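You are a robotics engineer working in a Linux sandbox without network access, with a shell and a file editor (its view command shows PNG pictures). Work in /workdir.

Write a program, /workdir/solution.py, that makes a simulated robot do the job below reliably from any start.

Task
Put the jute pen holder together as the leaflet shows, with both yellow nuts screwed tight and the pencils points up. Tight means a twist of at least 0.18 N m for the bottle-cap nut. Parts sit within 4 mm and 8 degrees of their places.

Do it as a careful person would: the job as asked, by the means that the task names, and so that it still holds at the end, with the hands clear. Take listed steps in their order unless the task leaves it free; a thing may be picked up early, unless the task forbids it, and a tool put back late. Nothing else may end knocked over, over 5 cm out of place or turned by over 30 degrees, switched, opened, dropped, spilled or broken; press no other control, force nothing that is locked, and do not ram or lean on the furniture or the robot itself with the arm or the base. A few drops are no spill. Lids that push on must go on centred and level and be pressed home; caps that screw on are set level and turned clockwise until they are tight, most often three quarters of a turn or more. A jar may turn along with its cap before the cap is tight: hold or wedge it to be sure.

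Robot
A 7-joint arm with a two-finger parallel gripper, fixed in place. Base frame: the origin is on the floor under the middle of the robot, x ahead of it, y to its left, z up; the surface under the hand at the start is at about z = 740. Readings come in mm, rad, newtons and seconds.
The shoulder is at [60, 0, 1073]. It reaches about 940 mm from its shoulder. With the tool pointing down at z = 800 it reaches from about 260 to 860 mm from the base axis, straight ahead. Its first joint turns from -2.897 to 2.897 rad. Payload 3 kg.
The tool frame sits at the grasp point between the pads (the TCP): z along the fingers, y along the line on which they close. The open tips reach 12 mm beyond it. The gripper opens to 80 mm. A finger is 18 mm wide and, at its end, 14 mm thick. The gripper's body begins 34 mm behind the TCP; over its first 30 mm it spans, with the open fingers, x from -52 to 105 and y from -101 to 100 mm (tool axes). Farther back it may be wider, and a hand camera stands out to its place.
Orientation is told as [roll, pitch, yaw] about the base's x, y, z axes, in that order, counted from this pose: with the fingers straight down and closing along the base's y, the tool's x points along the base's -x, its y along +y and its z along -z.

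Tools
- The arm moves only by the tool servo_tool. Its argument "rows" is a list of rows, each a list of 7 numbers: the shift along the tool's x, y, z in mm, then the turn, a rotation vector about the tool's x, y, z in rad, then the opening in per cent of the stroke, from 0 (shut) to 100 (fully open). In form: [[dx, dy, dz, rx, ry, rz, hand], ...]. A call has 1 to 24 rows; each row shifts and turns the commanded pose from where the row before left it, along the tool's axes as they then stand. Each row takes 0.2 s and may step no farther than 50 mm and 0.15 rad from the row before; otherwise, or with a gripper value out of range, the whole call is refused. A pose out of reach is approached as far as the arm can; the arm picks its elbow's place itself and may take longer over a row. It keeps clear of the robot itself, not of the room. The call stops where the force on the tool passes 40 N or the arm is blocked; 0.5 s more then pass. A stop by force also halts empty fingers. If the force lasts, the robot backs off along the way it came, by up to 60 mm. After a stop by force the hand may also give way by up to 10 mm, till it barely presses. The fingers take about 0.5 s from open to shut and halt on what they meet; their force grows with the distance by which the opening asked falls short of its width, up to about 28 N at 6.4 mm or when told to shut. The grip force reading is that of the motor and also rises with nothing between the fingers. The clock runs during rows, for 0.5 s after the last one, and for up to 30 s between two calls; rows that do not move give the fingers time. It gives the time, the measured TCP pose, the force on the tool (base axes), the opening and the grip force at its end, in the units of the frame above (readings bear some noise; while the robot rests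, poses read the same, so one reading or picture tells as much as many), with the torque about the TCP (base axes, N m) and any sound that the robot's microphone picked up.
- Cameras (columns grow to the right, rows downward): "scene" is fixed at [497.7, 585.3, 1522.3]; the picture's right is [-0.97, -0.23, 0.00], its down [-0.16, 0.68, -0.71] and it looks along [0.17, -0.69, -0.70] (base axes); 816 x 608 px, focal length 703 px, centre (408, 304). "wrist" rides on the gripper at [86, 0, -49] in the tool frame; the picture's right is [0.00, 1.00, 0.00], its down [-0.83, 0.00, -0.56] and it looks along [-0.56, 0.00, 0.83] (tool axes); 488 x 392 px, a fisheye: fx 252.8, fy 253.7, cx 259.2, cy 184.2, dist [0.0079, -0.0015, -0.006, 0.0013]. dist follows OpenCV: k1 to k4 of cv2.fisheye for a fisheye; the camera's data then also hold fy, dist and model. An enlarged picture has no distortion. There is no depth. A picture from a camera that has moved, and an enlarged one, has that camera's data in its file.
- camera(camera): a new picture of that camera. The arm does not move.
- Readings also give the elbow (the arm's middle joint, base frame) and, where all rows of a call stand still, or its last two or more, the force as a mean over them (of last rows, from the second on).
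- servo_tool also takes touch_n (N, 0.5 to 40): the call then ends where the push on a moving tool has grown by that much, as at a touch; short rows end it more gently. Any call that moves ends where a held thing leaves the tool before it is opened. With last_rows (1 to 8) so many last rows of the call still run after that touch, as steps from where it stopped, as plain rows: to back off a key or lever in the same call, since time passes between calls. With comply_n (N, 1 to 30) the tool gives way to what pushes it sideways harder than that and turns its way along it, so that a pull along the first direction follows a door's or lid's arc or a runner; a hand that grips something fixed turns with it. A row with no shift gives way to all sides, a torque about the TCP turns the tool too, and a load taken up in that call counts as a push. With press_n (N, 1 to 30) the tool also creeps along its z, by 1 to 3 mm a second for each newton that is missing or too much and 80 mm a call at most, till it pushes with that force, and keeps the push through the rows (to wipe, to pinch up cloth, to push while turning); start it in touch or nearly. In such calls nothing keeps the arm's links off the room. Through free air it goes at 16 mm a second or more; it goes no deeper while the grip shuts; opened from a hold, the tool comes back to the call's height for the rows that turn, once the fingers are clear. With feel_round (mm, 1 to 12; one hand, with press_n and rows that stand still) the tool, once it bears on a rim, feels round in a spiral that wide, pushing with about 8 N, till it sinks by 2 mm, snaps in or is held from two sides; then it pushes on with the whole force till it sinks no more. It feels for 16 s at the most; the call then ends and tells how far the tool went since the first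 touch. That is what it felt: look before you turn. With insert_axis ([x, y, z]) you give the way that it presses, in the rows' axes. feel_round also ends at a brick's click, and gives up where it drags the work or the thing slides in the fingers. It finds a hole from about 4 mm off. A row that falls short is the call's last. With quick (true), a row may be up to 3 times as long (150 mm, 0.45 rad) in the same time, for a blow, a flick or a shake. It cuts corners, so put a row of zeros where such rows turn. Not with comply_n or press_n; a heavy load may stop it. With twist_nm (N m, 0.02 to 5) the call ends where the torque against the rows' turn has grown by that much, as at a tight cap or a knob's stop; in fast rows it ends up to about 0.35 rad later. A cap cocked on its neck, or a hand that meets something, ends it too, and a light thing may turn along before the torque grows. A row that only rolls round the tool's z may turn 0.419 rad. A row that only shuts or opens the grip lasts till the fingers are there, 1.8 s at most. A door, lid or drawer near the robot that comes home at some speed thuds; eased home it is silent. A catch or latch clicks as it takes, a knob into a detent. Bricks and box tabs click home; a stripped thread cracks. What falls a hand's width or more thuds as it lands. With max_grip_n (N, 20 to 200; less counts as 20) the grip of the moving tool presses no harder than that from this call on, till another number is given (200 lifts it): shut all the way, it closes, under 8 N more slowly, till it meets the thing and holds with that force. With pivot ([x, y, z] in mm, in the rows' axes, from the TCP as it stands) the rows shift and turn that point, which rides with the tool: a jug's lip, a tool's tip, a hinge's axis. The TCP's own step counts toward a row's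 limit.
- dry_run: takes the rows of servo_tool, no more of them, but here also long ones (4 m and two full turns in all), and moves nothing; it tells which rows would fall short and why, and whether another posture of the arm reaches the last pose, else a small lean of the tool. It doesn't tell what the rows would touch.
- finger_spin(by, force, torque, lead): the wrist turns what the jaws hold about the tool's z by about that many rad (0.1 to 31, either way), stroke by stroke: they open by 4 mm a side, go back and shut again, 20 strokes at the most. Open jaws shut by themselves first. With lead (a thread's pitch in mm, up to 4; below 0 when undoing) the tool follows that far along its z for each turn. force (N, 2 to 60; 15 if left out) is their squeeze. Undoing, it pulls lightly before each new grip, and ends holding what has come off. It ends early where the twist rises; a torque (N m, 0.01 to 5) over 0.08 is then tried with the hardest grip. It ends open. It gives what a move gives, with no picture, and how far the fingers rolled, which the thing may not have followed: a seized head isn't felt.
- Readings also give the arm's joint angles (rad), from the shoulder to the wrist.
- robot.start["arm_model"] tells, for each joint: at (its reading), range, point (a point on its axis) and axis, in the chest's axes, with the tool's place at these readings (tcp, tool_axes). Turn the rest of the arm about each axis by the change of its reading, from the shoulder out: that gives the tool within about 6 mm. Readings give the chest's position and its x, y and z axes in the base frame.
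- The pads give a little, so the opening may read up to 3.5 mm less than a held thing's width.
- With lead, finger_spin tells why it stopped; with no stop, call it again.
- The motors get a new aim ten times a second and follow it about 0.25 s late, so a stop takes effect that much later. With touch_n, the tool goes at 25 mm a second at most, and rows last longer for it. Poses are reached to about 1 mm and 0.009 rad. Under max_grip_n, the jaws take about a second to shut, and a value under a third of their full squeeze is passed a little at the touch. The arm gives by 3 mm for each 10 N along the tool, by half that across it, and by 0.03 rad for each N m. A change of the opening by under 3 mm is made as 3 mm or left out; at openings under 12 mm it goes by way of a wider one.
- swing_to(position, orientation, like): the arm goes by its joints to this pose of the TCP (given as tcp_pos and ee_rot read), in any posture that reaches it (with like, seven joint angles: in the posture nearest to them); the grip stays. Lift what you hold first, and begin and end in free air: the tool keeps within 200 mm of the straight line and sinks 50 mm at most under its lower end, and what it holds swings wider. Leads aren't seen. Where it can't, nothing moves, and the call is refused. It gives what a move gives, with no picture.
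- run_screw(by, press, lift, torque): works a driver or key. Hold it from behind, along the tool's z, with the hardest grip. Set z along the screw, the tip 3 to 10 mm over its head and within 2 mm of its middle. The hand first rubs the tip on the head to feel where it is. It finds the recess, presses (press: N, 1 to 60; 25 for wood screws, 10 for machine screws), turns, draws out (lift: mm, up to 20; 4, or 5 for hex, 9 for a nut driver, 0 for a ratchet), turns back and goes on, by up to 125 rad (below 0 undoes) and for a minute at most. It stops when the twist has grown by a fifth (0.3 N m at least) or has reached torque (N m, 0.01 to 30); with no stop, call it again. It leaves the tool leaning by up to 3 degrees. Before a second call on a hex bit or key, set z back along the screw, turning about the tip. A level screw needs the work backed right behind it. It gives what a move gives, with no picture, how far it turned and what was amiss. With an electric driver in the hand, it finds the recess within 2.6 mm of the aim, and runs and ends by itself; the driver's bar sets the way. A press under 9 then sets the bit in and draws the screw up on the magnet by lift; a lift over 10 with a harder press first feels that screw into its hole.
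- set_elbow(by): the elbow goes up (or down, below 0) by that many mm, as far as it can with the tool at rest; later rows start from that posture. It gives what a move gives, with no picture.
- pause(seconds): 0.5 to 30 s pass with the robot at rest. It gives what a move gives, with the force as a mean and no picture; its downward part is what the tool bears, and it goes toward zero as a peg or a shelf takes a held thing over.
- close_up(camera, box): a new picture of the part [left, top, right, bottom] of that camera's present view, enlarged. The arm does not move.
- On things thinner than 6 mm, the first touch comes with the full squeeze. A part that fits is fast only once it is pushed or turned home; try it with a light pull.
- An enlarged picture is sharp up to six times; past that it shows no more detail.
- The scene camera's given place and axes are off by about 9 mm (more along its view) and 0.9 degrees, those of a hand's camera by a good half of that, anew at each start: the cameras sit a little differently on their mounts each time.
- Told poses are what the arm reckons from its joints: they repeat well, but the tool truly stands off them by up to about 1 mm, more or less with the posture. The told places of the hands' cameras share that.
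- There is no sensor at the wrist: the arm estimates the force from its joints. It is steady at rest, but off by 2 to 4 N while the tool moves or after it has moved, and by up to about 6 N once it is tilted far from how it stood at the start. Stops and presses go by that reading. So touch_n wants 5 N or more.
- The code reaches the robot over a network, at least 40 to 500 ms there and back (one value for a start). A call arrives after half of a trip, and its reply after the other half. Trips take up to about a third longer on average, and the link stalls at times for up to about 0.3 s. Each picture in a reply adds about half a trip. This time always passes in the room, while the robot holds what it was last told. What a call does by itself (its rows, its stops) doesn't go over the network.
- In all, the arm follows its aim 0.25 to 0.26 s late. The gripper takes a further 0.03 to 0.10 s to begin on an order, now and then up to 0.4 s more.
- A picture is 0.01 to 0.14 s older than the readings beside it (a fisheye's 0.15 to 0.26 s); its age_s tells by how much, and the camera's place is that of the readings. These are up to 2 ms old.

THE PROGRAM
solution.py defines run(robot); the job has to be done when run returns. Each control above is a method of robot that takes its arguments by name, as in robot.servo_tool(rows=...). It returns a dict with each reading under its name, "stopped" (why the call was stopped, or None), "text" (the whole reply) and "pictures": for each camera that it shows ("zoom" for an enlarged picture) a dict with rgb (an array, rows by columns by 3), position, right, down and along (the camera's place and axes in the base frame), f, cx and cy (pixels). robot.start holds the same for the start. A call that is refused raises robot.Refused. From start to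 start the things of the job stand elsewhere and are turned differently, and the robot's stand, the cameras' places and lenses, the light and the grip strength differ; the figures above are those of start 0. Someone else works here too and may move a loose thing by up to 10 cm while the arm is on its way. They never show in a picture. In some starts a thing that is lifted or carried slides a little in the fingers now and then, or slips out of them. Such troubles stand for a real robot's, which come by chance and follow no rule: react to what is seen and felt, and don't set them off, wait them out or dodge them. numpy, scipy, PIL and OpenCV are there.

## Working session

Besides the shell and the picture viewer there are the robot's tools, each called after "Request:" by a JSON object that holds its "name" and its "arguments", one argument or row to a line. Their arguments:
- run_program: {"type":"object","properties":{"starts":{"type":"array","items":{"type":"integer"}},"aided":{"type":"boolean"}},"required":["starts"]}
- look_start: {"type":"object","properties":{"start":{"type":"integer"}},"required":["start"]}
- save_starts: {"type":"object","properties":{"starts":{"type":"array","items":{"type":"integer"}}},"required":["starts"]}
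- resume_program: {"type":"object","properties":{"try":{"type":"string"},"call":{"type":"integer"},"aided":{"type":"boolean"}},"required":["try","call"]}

Start 0 reads:
clock: 0.0
tcp_pos: [463.9, -238.6, 1021.8]
ee_rot: [0.0, 0.0, 0.0]
force: [0.0, 0.0, 0.0]
torque: [0.0, 0.0, 0.0]
grip_width: 80.2
grasp_force: 0.1
joint angles: [0.414, -0.286, -0.923, 2.395, -0.281, 0.942, -0.319]
elbow: [47.9, -77.1, 1389.9]
chest position: [0.1, 0.1, 1072.9]
chest axes: [[1.0, 0.0003, 0.0], [-0.0003, 1.0, 0.0], [0.0, 0.0, 1.0]]
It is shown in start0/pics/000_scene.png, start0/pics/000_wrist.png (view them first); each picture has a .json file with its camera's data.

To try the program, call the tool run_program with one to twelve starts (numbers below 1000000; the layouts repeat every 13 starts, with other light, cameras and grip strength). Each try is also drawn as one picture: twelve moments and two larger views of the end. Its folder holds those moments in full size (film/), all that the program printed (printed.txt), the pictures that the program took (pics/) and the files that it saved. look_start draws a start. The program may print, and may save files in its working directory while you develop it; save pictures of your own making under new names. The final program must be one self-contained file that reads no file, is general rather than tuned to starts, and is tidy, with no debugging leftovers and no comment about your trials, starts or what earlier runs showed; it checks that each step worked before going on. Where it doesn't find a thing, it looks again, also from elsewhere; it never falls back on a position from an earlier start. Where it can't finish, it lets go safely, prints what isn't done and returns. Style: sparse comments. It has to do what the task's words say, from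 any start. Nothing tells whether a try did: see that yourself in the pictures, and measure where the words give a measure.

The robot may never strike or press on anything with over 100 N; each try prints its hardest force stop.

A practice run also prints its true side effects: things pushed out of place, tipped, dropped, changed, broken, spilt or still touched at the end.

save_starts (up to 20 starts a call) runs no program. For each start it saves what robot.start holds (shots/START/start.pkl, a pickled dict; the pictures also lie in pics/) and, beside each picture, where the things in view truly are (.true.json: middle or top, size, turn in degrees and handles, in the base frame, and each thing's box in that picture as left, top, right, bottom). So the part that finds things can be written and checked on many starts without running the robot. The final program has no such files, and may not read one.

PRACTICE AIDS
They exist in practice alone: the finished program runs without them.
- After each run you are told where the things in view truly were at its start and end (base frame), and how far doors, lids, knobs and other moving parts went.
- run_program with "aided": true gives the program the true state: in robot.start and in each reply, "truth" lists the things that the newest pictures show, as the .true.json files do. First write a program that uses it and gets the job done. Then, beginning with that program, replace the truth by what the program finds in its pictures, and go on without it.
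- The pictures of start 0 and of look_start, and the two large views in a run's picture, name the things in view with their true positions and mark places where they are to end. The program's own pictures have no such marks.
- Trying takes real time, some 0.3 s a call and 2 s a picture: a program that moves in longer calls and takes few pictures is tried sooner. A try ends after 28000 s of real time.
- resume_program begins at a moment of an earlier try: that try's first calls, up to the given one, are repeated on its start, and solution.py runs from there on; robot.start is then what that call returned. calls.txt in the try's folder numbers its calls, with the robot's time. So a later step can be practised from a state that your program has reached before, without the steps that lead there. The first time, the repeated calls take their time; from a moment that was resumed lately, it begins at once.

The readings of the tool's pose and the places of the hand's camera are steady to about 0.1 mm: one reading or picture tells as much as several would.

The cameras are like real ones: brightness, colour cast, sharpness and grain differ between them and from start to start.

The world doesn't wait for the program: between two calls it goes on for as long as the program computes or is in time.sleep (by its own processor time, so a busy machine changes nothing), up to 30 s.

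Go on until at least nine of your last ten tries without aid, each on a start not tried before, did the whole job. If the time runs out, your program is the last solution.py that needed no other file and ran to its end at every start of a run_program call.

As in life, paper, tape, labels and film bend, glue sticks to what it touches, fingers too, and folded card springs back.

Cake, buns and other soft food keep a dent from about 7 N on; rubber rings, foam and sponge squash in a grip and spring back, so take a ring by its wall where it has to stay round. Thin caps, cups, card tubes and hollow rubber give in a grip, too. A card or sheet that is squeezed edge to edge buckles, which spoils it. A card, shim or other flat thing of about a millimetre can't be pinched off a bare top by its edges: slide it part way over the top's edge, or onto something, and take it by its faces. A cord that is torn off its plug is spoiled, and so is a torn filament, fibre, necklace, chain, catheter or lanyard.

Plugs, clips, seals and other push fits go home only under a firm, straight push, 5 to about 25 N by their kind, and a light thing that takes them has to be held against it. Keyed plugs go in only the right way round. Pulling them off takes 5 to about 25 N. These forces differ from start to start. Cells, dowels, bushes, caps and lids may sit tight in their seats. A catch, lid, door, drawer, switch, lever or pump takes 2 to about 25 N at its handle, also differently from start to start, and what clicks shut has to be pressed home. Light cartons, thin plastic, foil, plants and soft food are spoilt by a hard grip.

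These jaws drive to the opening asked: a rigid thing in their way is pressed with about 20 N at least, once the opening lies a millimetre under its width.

```bash
cd /workdir; ls -laR . | head -50; cat start0/pics/*.json; nproc; free -g; python3 -V; pip list 2>/dev/null
```

```text
.:
total 16
drwxr-xr-x  4 agent agent 4096 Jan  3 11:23 .
drwxr-xr-x 22 root  root  4096 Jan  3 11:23 ..
drwxr-xr-x  2 agent agent 4096 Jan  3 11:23 pics
drwxr-xr-x  3 agent agent 4096 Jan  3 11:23 start0

./pics:
total 8
drwxr-xr-x 2 agent agent 4096 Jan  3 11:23 .
drwxr-xr-x 4 agent agent 4096 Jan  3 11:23 ..

./start0:
total 12
drwxr-xr-x 3 agent agent 4096 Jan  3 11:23 .
drwxr-xr-x 4 agent agent 4096 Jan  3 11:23 ..
drwxr-xr-x 2 agent agent 4096 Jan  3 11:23 pics

./start0/pics:
total 1044
drwxr-xr-x 2 agent agent   4096 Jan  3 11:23 .
drwxr-xr-x 3 agent agent   4096 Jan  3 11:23 ..
-rw-r--r-- 1 agent agent    197 Jan  1  1970 000_scene.json
-rw-r--r-- 1 agent agent 746836 Jan  1  1970 000_scene.png
-rw-r--r-- 1 agent agent    270 Jan  1  1970 000_wrist.json
-rw-r--r-- 1 agent agent 301534 Jan  1  1970 000_wrist.png
{"position": [497.7, 585.3, 1522.3], "right": [-0.9725, -0.2327, 0.0], "down": [-0.1633, 0.6824, -0.7125], "along": [0.1658, -0.6929, -0.7017], "f": 703.0, "cx": 408.0, "cy": 304.0, "age_s": 0.116}{"position": [377.2, -238.4, 1070.3], "right": [0.0001, 1.0, 0.0005], "down": [0.8259, -0.0004, 0.5638], "along": [0.5638, 0.0004, -0.8259], "f": 252.8, "cx": 259.2, "cy": 184.2, "fy": 253.7, "dist": [0.0079, -0.0015, -0.006, 0.0013], "model": "fisheye", "age_s": 0.219}2
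               total        used        free      shared  buff/cache   available
Mem:               3           0           3           0           0           3
Swap:              0           0           0
Python 3.13.15
```

View /workdir/start0/pics/000_scene.png

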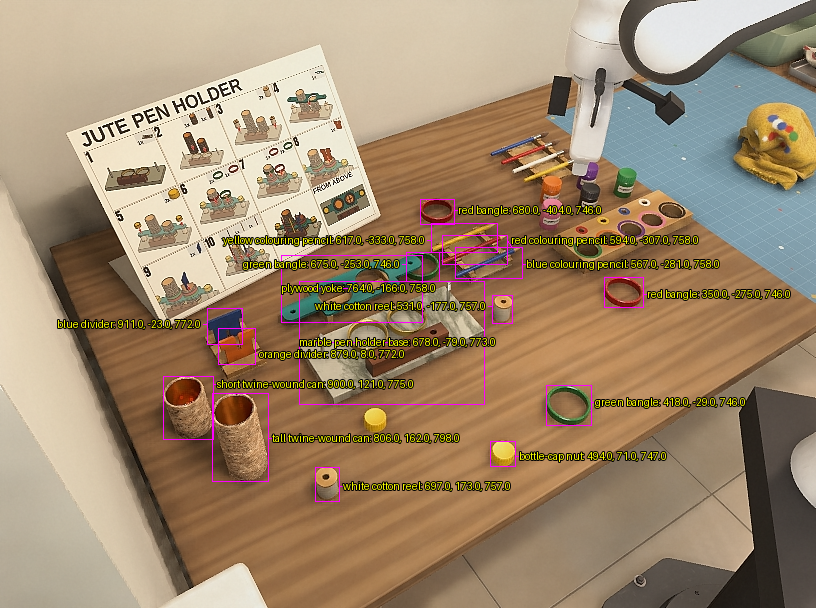

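View /workdir/start0/pics/000_wrist.png

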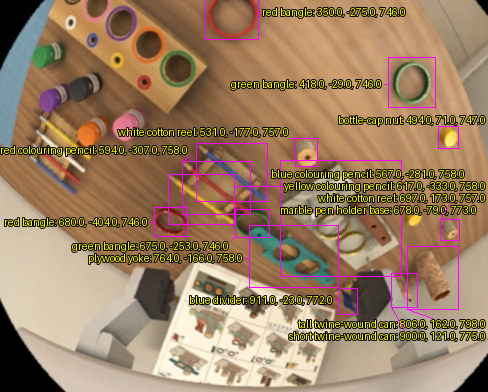

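Request:
{"name": "save_starts", "arguments": {
  "starts": [0,1,2,3,4,5,6,7,8,9,10,11,12]
}}

```text
shots/0: start.pkl, pics/000_scene.true.json, pics/000_wrist.true.json
shots/1: start.pkl, pics/000_scene.true.json, pics/000_wrist.true.json
shots/2: start.pkl, pics/000_scene.true.json, pics/000_wrist.true.json
shots/3: start.pkl, pics/000_scene.true.json, pics/000_wrist.true.json
shots/4: start.pkl, pics/000_scene.true.json, pics/000_wrist.true.json
shots/5: start.pkl, pics/000_scene.true.json, pics/000_wrist.true.json
shots/6: start.pkl, pics/000_scene.true.json, pics/000_wrist.true.json
shots/7: start.pkl, pics/000_scene.true.json, pics/000_wrist.true.json
shots/8: start.pkl, pics/000_scene.true.json, pics/000_wrist.true.json
shots/9: start.pkl, pics/000_scene.true.json, pics/000_wrist.true.json
shots/10: start.pkl, pics/000_scene.true.json, pics/000_wrist.true.json
shots/11: start.pkl, pics/000_scene.true.json, pics/000_wrist.true.json
shots/12: start.pkl, pics/000_scene.true.json, pics/000_wrist.true.json
```

```bash
cd /workdir; cat > solution.py <<'EOF'
def run(robot):
    print({k: v for k, v in robot.start.items() if k not in ("pictures",)})
    for box in ([60,40,390,320],[70,120,200,220],[160,90,290,190],[230,50,360,150],[100,190,230,290],[170,150,300,250],[260,110,390,210],[130,240,260,340],[200,200,330,300],[280,160,410,260],
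                [270,240,490,410],[290,290,420,390],[380,270,500,370],[190,290,300,380],[150,360,300,490],[410,190,540,290],[560,170,710,280],[480,120,650,240],[300,390,530,510]):
        r = robot.close_up(camera="scene", box=box)
    print(r["text"])
EOF
```

```text
(no output)
```

Request:
{"name": "run_program", "arguments": {
  "starts": [0],
  "aided": true
}}

```text
start 0: the program ran to its end; ended at 12 s after 19 calls; force stops 0; side effects: none; picture: runs/002_start0/film.png
truly, at the start (base frame, mm): marble pen holder base middle [678.0, -79.0, 773.0], turned -136.0 degrees; tall twine-wound can middle [806.0, 162.0, 798.0], turned -94.0 degrees; short twine-wound can middle [900.0, 121.0, 775.0], turned -110.0 degrees; white cotton reel middle [697.0, 173.0, 757.0], turned -174.0 degrees; white cotton reel middle [531.0, -177.0, 757.0], turned 7.0 degrees; plywood yoke middle [764.0, -166.0, 758.0], turned -134.0 degrees; red bangle middle [350.0, -275.0, 746.0], turned -34.0 degrees; green bangle middle [675.0, -253.0, 746.0], turned 59.0 degrees; green bangle middle [418.0, -29.0, 746.0], turned 107.0 degrees; red bangle middle [680.0, -404.0, 746.0], turned -27.0 degrees; orange divider middle [879.0, 8.0, 772.0], turned -134.0 degrees; blue divider middle [911.0, -23.0, 772.0], turned -134.0 degrees; red colouring pencil middle [594.0, -307.0, 758.0], turned 136.0 degrees; yellow colouring pencil middle [617.0, -333.0, 758.0], turned -44.0 degrees; blue colouring pencil middle [567.0, -281.0, 758.0], turned -44.0 degrees; bottle-cap nut middle [494.0, 71.0, 747.0], turned -160.0 degrees
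truly, at the end (base frame, mm): marble pen holder base middle [678.0, -79.0, 773.0], turned -136.0 degrees; tall twine-wound can middle [806.0, 162.0, 798.0], turned -94.0 degrees; short twine-wound can middle [900.0, 121.0, 775.0], turned -110.0 degrees; white cotton reel middle [697.0, 173.0, 757.0], turned -174.0 degrees; white cotton reel middle [531.0, -177.0, 757.0], turned 7.0 degrees; plywood yoke middle [764.0, -166.0, 758.0], turned -134.0 degrees; red bangle middle [350.0, -275.0, 746.0], turned -34.0 degrees; green bangle middle [675.0, -253.0, 746.0], turned 59.0 degrees; green bangle middle [418.0, -29.0, 746.0], turned 107.0 degrees; red bangle middle [680.0, -404.0, 746.0], turned -27.0 degrees; orange divider middle [879.0, 8.0, 772.0], turned -134.0 degrees; blue divider middle [911.0, -23.0, 772.0], turned -134.0 degrees; red colouring pencil middle [594.0, -307.0, 758.0], turned 136.0 degrees; yellow colouring pencil middle [617.0, -333.0, 758.0], turned -44.0 degrees; blue colouring pencil middle [567.0, -281.0, 758.0], turned -44.0 degrees; bottle-cap nut middle [494.0, 71.0, 747.0], turned -160.0 degrees
57.0], 'size': [27.0, 27.0, 34.0], 'yaw': 7.0, 'tilt': 0, 'foot_top_z': [740.0, 774.0]}, {'name': 'plywood yoke', 'centre': [764.0, -166.0, 758.0], 'size': [242.0, 68.0, 5.0], 'yaw': -134.0, 'tilt': 0, 'foot_top_z': [756.0, 761.0]}, {'name': 'red bangle', 'centre': [350.0, -275.0, 746.0], 'size': [60.0, 60.0, 12.0], 'yaw': -34.0, 'tilt': 0, 'foot_top_z': [740.0, 752.0]}, {'name': 'green bangle', 'centre': [675.0, -253.0, 746.0], 'size': [60.0, 60.0, 12.0], 'yaw': 59.0, 'tilt': 0, 'foot_top_z': [740.0, 752.0]}, {'name': 'green bangle', 'centre': [418.0, -29.0, 746.0], 'size': [60.0, 60.0, 12.0], 'yaw': 107.0, 'tilt': 0, 'foot_top_z': [740.0, 752.0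]}, {'name': 'red bangle', 'centre': [680.0, -404.0, 746.0], 'size': [60.0, 60.0, 12.0], 'yaw': -27.0, 'tilt': 0, 'foot_top_z': [740.0, 752.0]}, {'name': 'orange divider', 'centre': [879.0, 8.0, 772.0], 'size': [50.0, 4.0, 56.0], 'yaw': -134.0, 'tilt': 0, 'foot_top_z': [744.0, 800.0]}, {'name': 'blue divider', 'centre': [911.0, -23.0, 772.0], 'size': [50.0, 4.0, 56.0], 'yaw': -134.0, 'tilt': 0, 'foot_top_z': [744.0, 800.0]}, {'name': 'red colouring pencil', 'centre': [594.0, -307.0, 758.0], 'size': [7.0, 7.0, 135.0], 'yaw': 136.0, 'tilt': 90, 'foot_top_z': [753.0, 762.0]}, {'name': 'yellow colouring pencil', 'centre': [617.0, -333.0, 758.0], 'size': [7.0, 7.0, 135.0], 'yaw': -44.0, 'tilt': 90, 'foot_top_z': [753.0, 762.0]}, {'name': 'blue colouring pencil', 'centre': [567.0, -281.0, 758.0], 'size': [7.0, 7.0, 135.0], 'yaw': -44.0, 'tilt': 90, 'foot_top_z': [753.0, 762.0]}, {'name': 'bottle-cap nut', 'centre': [494.0, 71.0, 747.0], 'size': [30.0, 30.0, 15.0], 'yaw': -160.0, 'tilt': 0, 'foot_top_z': [740.0, 755.0]}], 'arm_model': {'at': [0.41364, -0.28676, -0.92258, 2.39424, -0.2817, 0.94265, -0.31957], 'range': [[-2.86234, 2.86234], [-1.72788, 1.72788], [-2.86234, 2.86234], [0.10472, 3.03687], [-2.86234, 2.86234], [-0.57596, 3.12414], [-3.64774, 2.07694]], 'point': [[60.0, 0.0, 0.0], [60.0, 0.0, 0.0], [-21.8, -35.9, 303.1], [48.4, -76.9, 317.2], [380.3, -211.1, 155.7], [380.3, -211.1, 155.7], [463.8, -238.8, 48.7]], 'axis': [[0.0, 0.0, 1.0], [-0.402, 0.9156, 0.0], [-0.259, -0.1137, 0.9592], [0.4574, 0.8602, 0.2254], [0.7682, -0.2545, -0.5875], [0.3149, 0.9491, 0.0006], [0.0003, 0.0005, -1.0]], 'slides': [False, False, False, False, False, False, False], 'tcp': [463.9, -238.7, -51.3], 'tool_axes': [[-1.0, 0.0007, -0.0003], [0.0007, 1.0, 0.0005], [0.0003, 0.0005, -1.0]]}}
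3.55 times; it has an f, cx and cy of its own
```

```bash
cd /workdir; ls -R runs/002_start0 | head -80; cat runs/002_start0/calls.txt; cat shots/0/pics/000_scene.true.json; head -c 1500 runs/002_start0/printed.txt
```

```text
runs/002_start0:
calls.txt
film
film.png
pics
printed.txt
solution.py

runs/002_start0/film:
00_0s.png
01_0s.png
02_5s.png
03_5s.png
04_5s.png
05_5s.png
06_10s.png
07_10s.png
08_10s.png
09_10s.png
10_12s.png
11_12s.png

runs/002_start0/pics:
000_scene.json
000_scene.png
000_wrist.json
000_wrist.png
001_zoom.json
001_zoom.png
002_zoom.json
002_zoom.png
003_zoom.json
003_zoom.png
004_zoom.json
004_zoom.png
005_zoom.json
005_zoom.png
006_zoom.json
006_zoom.png
007_zoom.json
007_zoom.png
008_zoom.json
008_zoom.png
009_zoom.json
009_zoom.png
011_zoom.json
011_zoom.png
012_zoom.json
012_zoom.png
013_zoom.json
013_zoom.png
014_zoom.json
014_zoom.png
015_zoom.json
015_zoom.png
016_zoom.json
016_zoom.png
017_zoom.json
017_zoom.png
018_zoom.json
018_zoom.png
020_zoom.json
020_zoom.png
021_zoom.json
021_zoom.png
1 0.3 s close_up
2 0.9 s close_up
3 1.6 s close_up
4 2.2 s close_up
5 2.8 s close_up
6 3.4 s close_up
7 4.0 s close_up
8 4.6 s close_up
9 5.3 s close_up
10 5.9 s close_up
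11 6.5 s close_up
12 7.2 s close_up
13 7.8 s close_up
14 8.4 s close_up
15 9.0 s close_up
16 9.7 s close_up
17 10.3 s close_up
18 10.9 s close_up
19 11.5 s close_up
{"time_s": 0.0, "things": [{"name": "marble pen holder base", "centre": [678.0, -79.0, 773.0], "size": [250.0, 110.0, 66.0], "yaw": -136.0, "tilt": 0, "foot_top_z": [740.0, 806.0], "box": [299, 281, 484, 404]}, {"name": "tall twine-wound can", "centre": [806.0, 162.0, 798.0], "size": [50.0, 50.0, 117.0], "yaw": -94.0, "tilt": 0, "foot_top_z": [740.0, 857.0], "box": [212, 393, 268, 481]}, {"name": "short twine-wound can", "centre": [900.0, 121.0, 775.0], "size": [50.0, 50.0, 70.0], "yaw": -110.0, "tilt": 0, "foot_top_z": [740.0, 810.0], "box": [163, 376, 213, 439]}, {"name": "white cotton reel", "centre": [697.0, 173.0, 757.0], "size": [27.0, 27.0, 34.0], "yaw": -174.0, "tilt": 0, "foot_top_z": [740.0, 774.0], "box": [315, 467, 339, 501]}, {"name": "white cotton reel", "centre": [531.0, -177.0, 757.0], "size": [27.0, 27.0, 34.0], "yaw": 7.0, "tilt": 0, "foot_top_z": [740.0, 774.0], "box": [492, 295, 512, 323]}, {"name": "plywood yoke", "centre": [764.0, -166.0, 758.0], "size": [242.0, 68.0, 5.0], "yaw": -134.0, "tilt": 0, "foot_top_z": [756.0, 761.0], "box": [281, 255, 422, 322]}, {"name": "red bangle", "centre": [350.0, -275.0, 746.0], "size": [60.0, 60.0, 12.0], "yaw": -34.0, "tilt": 0, "foot_top_z": [740.0, 752.0], "box": [604, 277, 643, 307]}, {"name": "green bangle", "centre": [675.0, -253.0, 746.0], "size": [60.0, 60.0, 12.0], "yaw": 59.0, "tilt": 0, "foot_top_z": [740.0, 752.0], "box": [406, 252, 439, 281]}, {"name": "green bangle", "centre": [418.0, -29.0, 746.0], "size": [60.0, 60.0, 12.0], "yaw": 107.0, "tilt": 0, "foot_top_z": [740.0, 752.0], "box": [546, 385, 591, 425]}, {"name": "red bangle", "centre":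 [680.0, -404.0, 746.0], "size": [60.0, 60.0, 12.0], "yaw": -27.0, "tilt": 0, "foot_top_z": [740.0, 752.0], "box": [420, 199, 454, 224]}, {"name": "orange divider", "centre": [879.0, 8.0, 772.0], "size": [50.0, 4.0, 56.0], "yaw": -134.0, "tilt": 0, "foot_top_z": [744.0, 800.0], "box": [218, 328, 255, 364]}, {"name": "blue divider", "centre": [911.0, -23.0, 772.0], "size": [50.0, 4.0, 56.0], "yaw": -134.0, "tilt": 0, "foot_top_z": [744.0, 800.0], "box": [207, 308, 242, 344]}, {"name": "red colouring pencil", "centre": [594.0, -307.0, 758.0], "size": [7.0, 7.0, 135.0], "yaw": 136.0, "tilt": 90, "foot_top_z": [753.0, 762.0], "box": [442, 235, 507, 264]}, {"name": "yellow colouring pencil", "centre": [617.0, -333.0, 758.0], "size": [7.0, 7.0, 135.0], "yaw": -44.0, "tilt": 90, "foot_top_z": [753.0, 762.0], "box": [431, 223, 497, 252]}, {"name": "blue colouring pencil", "centre": [567.0, -281.0, 758.0], "size": [7.0, 7.0, 135.0], "yaw": -44.0, "tilt": 90, "foot_top_z": [753.0, 762.0], "box": [455, 247, 522, 278]}, {"name": "bottle-cap nut", "centre": [494.0, 71.0, 747.0], "size": [30.0, 30.0, 15.0], "yaw": -160.0, "tilt": 0, "foot_top_z": [740.0, 755.0], "box": [490, 441, 515, 466]}]}{'stopped': None, 'text': 'clock: 0.0\ntcp_pos: [463.9, -238.6, 1021.8]\nee_rot: [0.0, 0.0, 0.0]\nforce: [0.0, 0.0, 0.0]\ntorque: [0.0, 0.0, 0.0]\ngrip_width: 80.2\ngrasp_force: 0.1\njoint angles: [0.414, -0.286, -0.923, 2.395, -0.281, 0.942, -0.319]\nelbow: [47.9, -77.1, 1389.9]\nchest position: [0.1, 0.1, 1072.9]\nchest axes: [[1.0, 0.0003, 0.0], [-0.0003, 1.0, 0.0], [0.0, 0.0, 1.0]]', 'clock': 0.0, 'tcp_pos': [463.9, -238.6, 1021.8], 'ee_rot': [0.0, 0.0, 0.0], 'force': [0.0, 0.0, 0.0], 'torque': [0.0, 0.0, 0.0], 'grip_width': 80.2, 'grasp_force': 0.1, 'joint angles': [0.414, -0.286, -0.923, 2.395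, -0.281, 0.942, -0.319], 'elbow': [47.9, -77.1, 1389.9], 'chest position': [0.1, 0.1, 1072.9], 'chest axes': [[1.0, 0.0003, 0.0], [-0.0003, 1.0, 0.0], [0.0, 0.0, 1.0]], 'truth': [{'name': 'marble pen holder base', 'centre': [678.0, -79.0, 773.0], 'size': [250.0, 110.0, 66.0], 'yaw': -136.0, 'tilt': 0, 'foot_top_z': [740.0, 806.0]}, {'name': 'tall twine-wound can', 'centre': [806.0, 162.0, 798.0], 'size': [50.0, 50.0, 117.0], 'yaw': -94.0, 'tilt': 0, 'foot_top_z': [740.0, 857.0]}, {'name': 'short twine-wound can', 'centre': [900.0, 121.0, 775.0], 'size': [50.0, 50.0, 70.0], 'yaw': -110.0, 'tilt': 0, 'foot_top_z': [740.0, 810.0]}, {'name': 'white cotton reel', 'centre': [697.0, 173.0, 757.0], 'size': [27.0, 27.0, 34.0], 'yaw': -174.0, 'tilt': 0, 'foot_top_z': [740.0, 774.0]}, {'name': 'white cotton reel', 'centre': [531.0, -177.0, 757.0], 'size': [27.0, 27.0, 34.0], 'yaw': 7.0, 'til
```

View /workdir/runs/002_start0/pics/001_zoom.png

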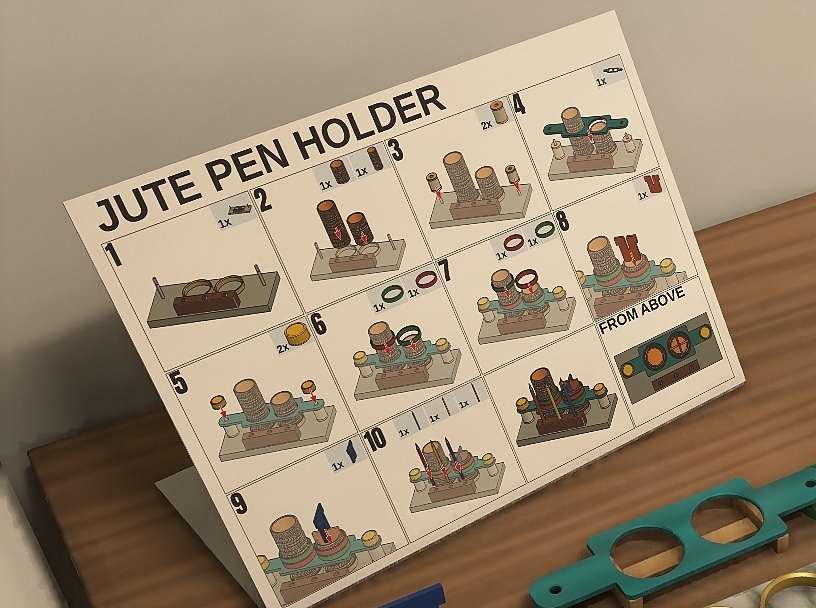

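View /workdir/runs/002_start0/pics/012_zoom.png

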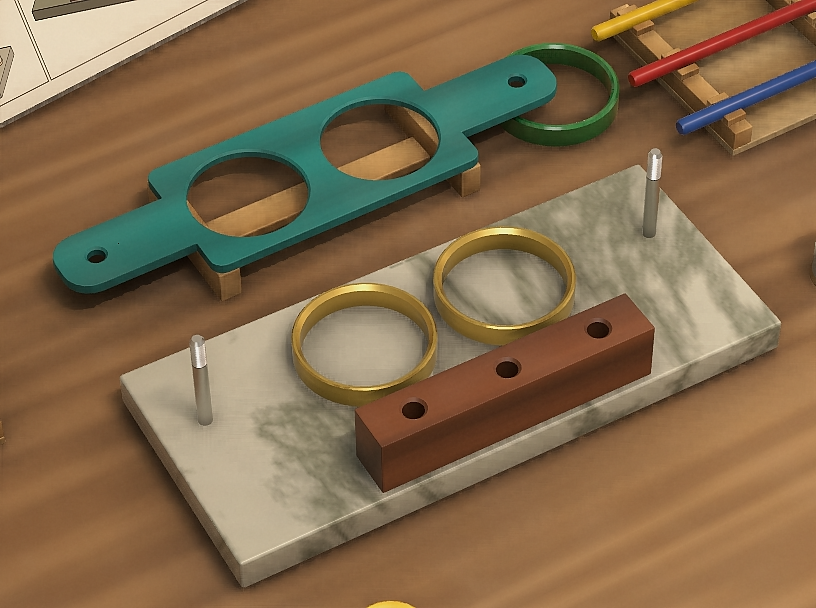

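View /workdir/runs/002_start0/film.png

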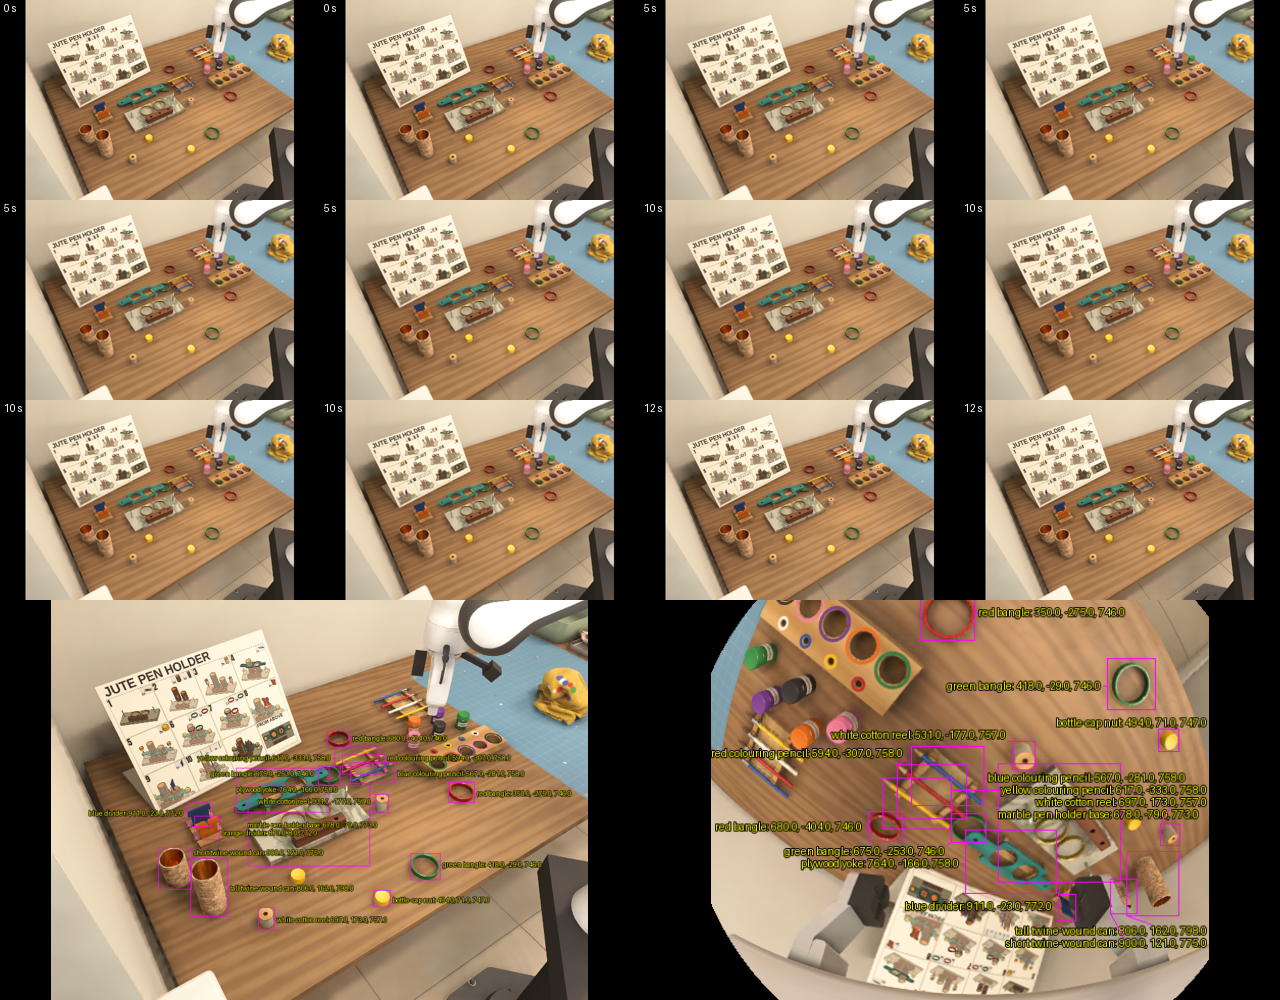

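View /workdir/runs/002_start0/pics/003_zoom.png

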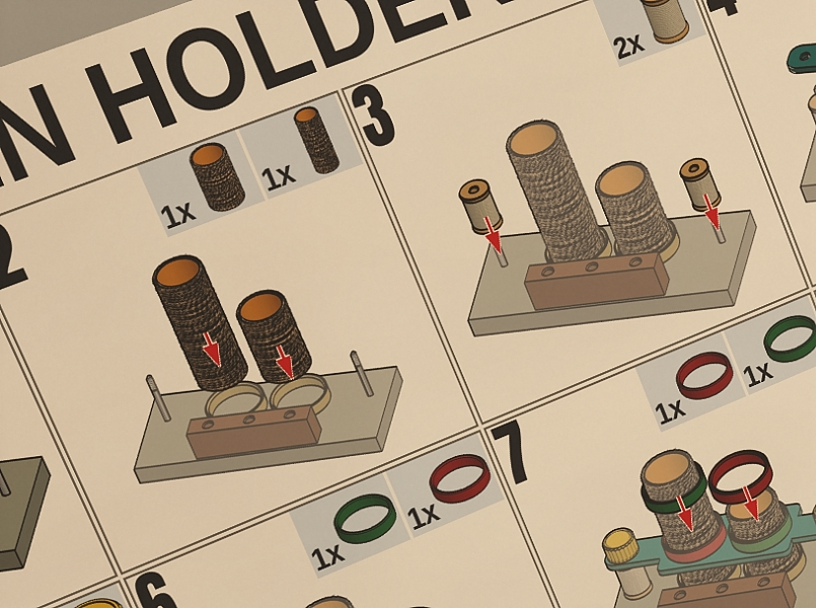

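View /workdir/runs/002_start0/pics/006_zoom.png

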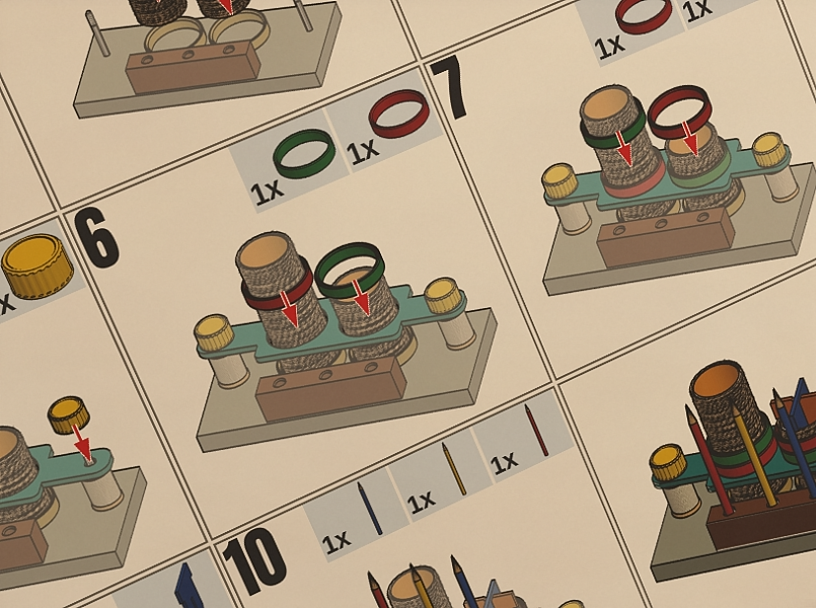

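View /workdir/runs/002_start0/pics/011_zoom.png

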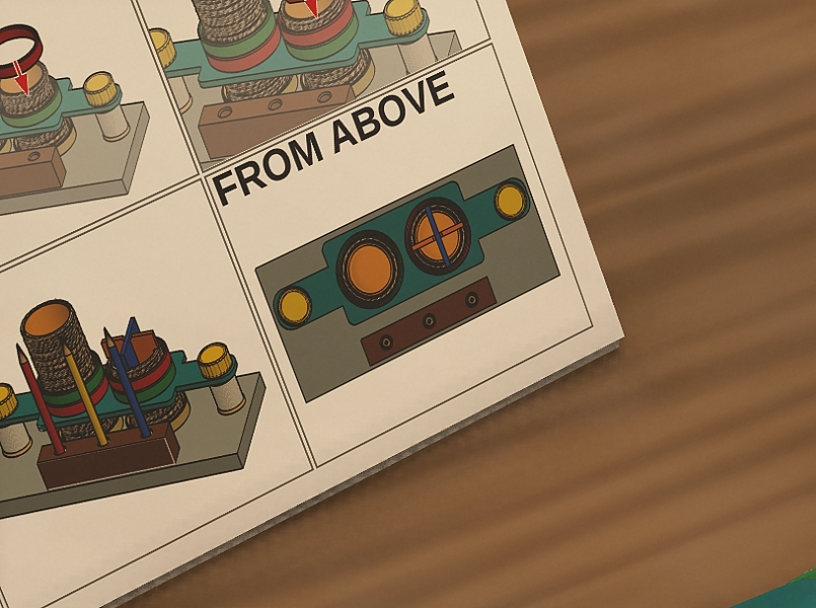

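View /workdir/runs/002_start0/pics/009_zoom.png

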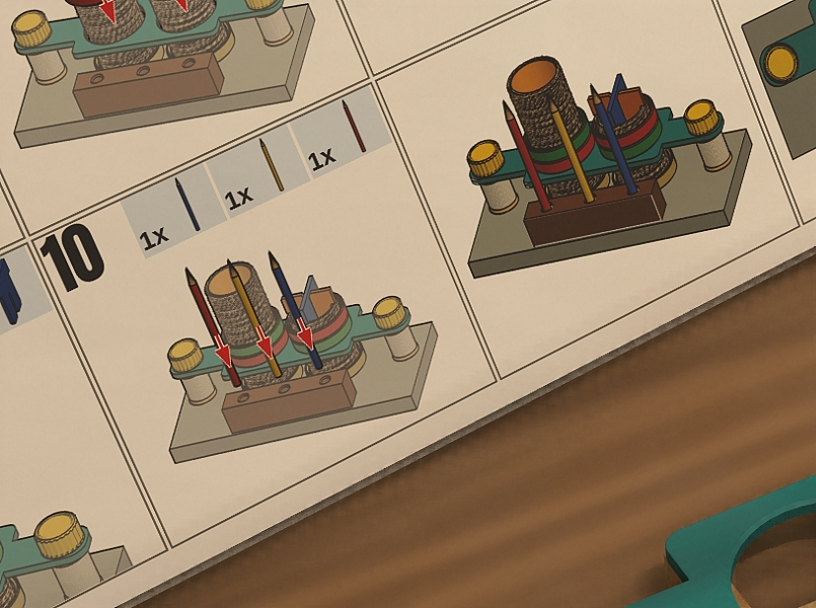

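View /workdir/runs/002_start0/pics/008_zoom.png

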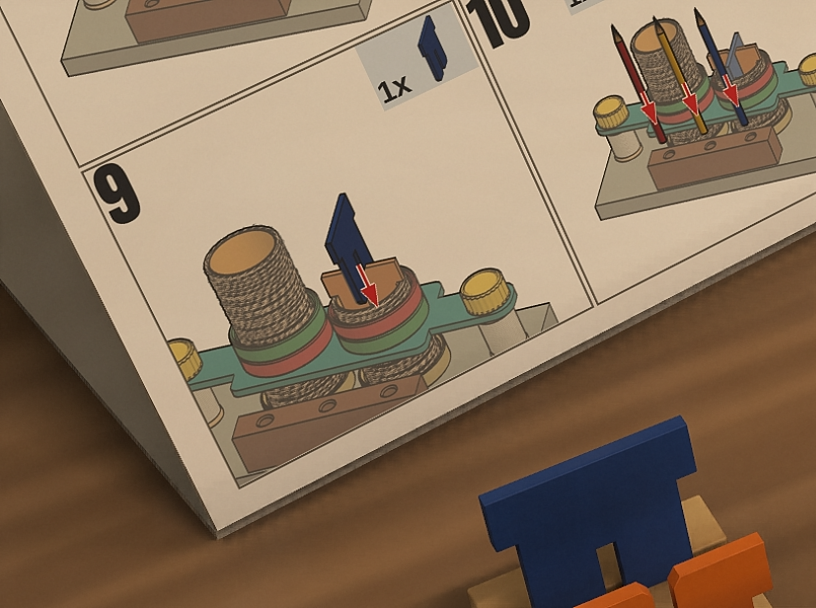

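```bash
cd /workdir; cat > mont.py <<'EOF'
import sys, cv2, numpy as np
def mont(files, out, cols=2, scale=1.0):
    ims=[cv2.imread(f) if isinstance(f,str) else f for f in files]
    h=max(i.shape[0] for i in ims); w=max(i.shape[1] for i in ims)
    rows=(len(ims)+cols-1)//cols
    M=np.zeros((rows*h,cols*w,3),np.uint8)
    for k,i in enumerate(ims):
        M[(k//cols)*h:(k//cols)*h+i.shape[0],(k%cols)*w:(k%cols)*w+i.shape[1]]=i
    if scale!=1: M=cv2.resize(M,None,fx=scale,fy=scale,interpolation=cv2.INTER_AREA if scale<1 else cv2.INTER_CUBIC)
    cv2.imwrite(out,M)
if __name__=="__main__":
    mont(sys.argv[4:],sys.argv[1],int(sys.argv[2]),float(sys.argv[3]))
EOF
mkdir -p v; P=runs/002_start0/pics; python3 mont.py v/a.png 2 1 $P/014_zoom.png $P/015_zoom.png $P/016_zoom.png $P/017_zoom.png;  python3 mont.py v/b.png 2 1 shots/{1,2,3,4}/pics/000_scene.png;  python3 mont.py v/c.png 2 1 shots/{5,6,7,8}/pics/000_scene.png;  python3 mont.py v/d.png 2 1 shots/{9,10,11,12}/pics/000_scene.png
```

```text
(no output)
```

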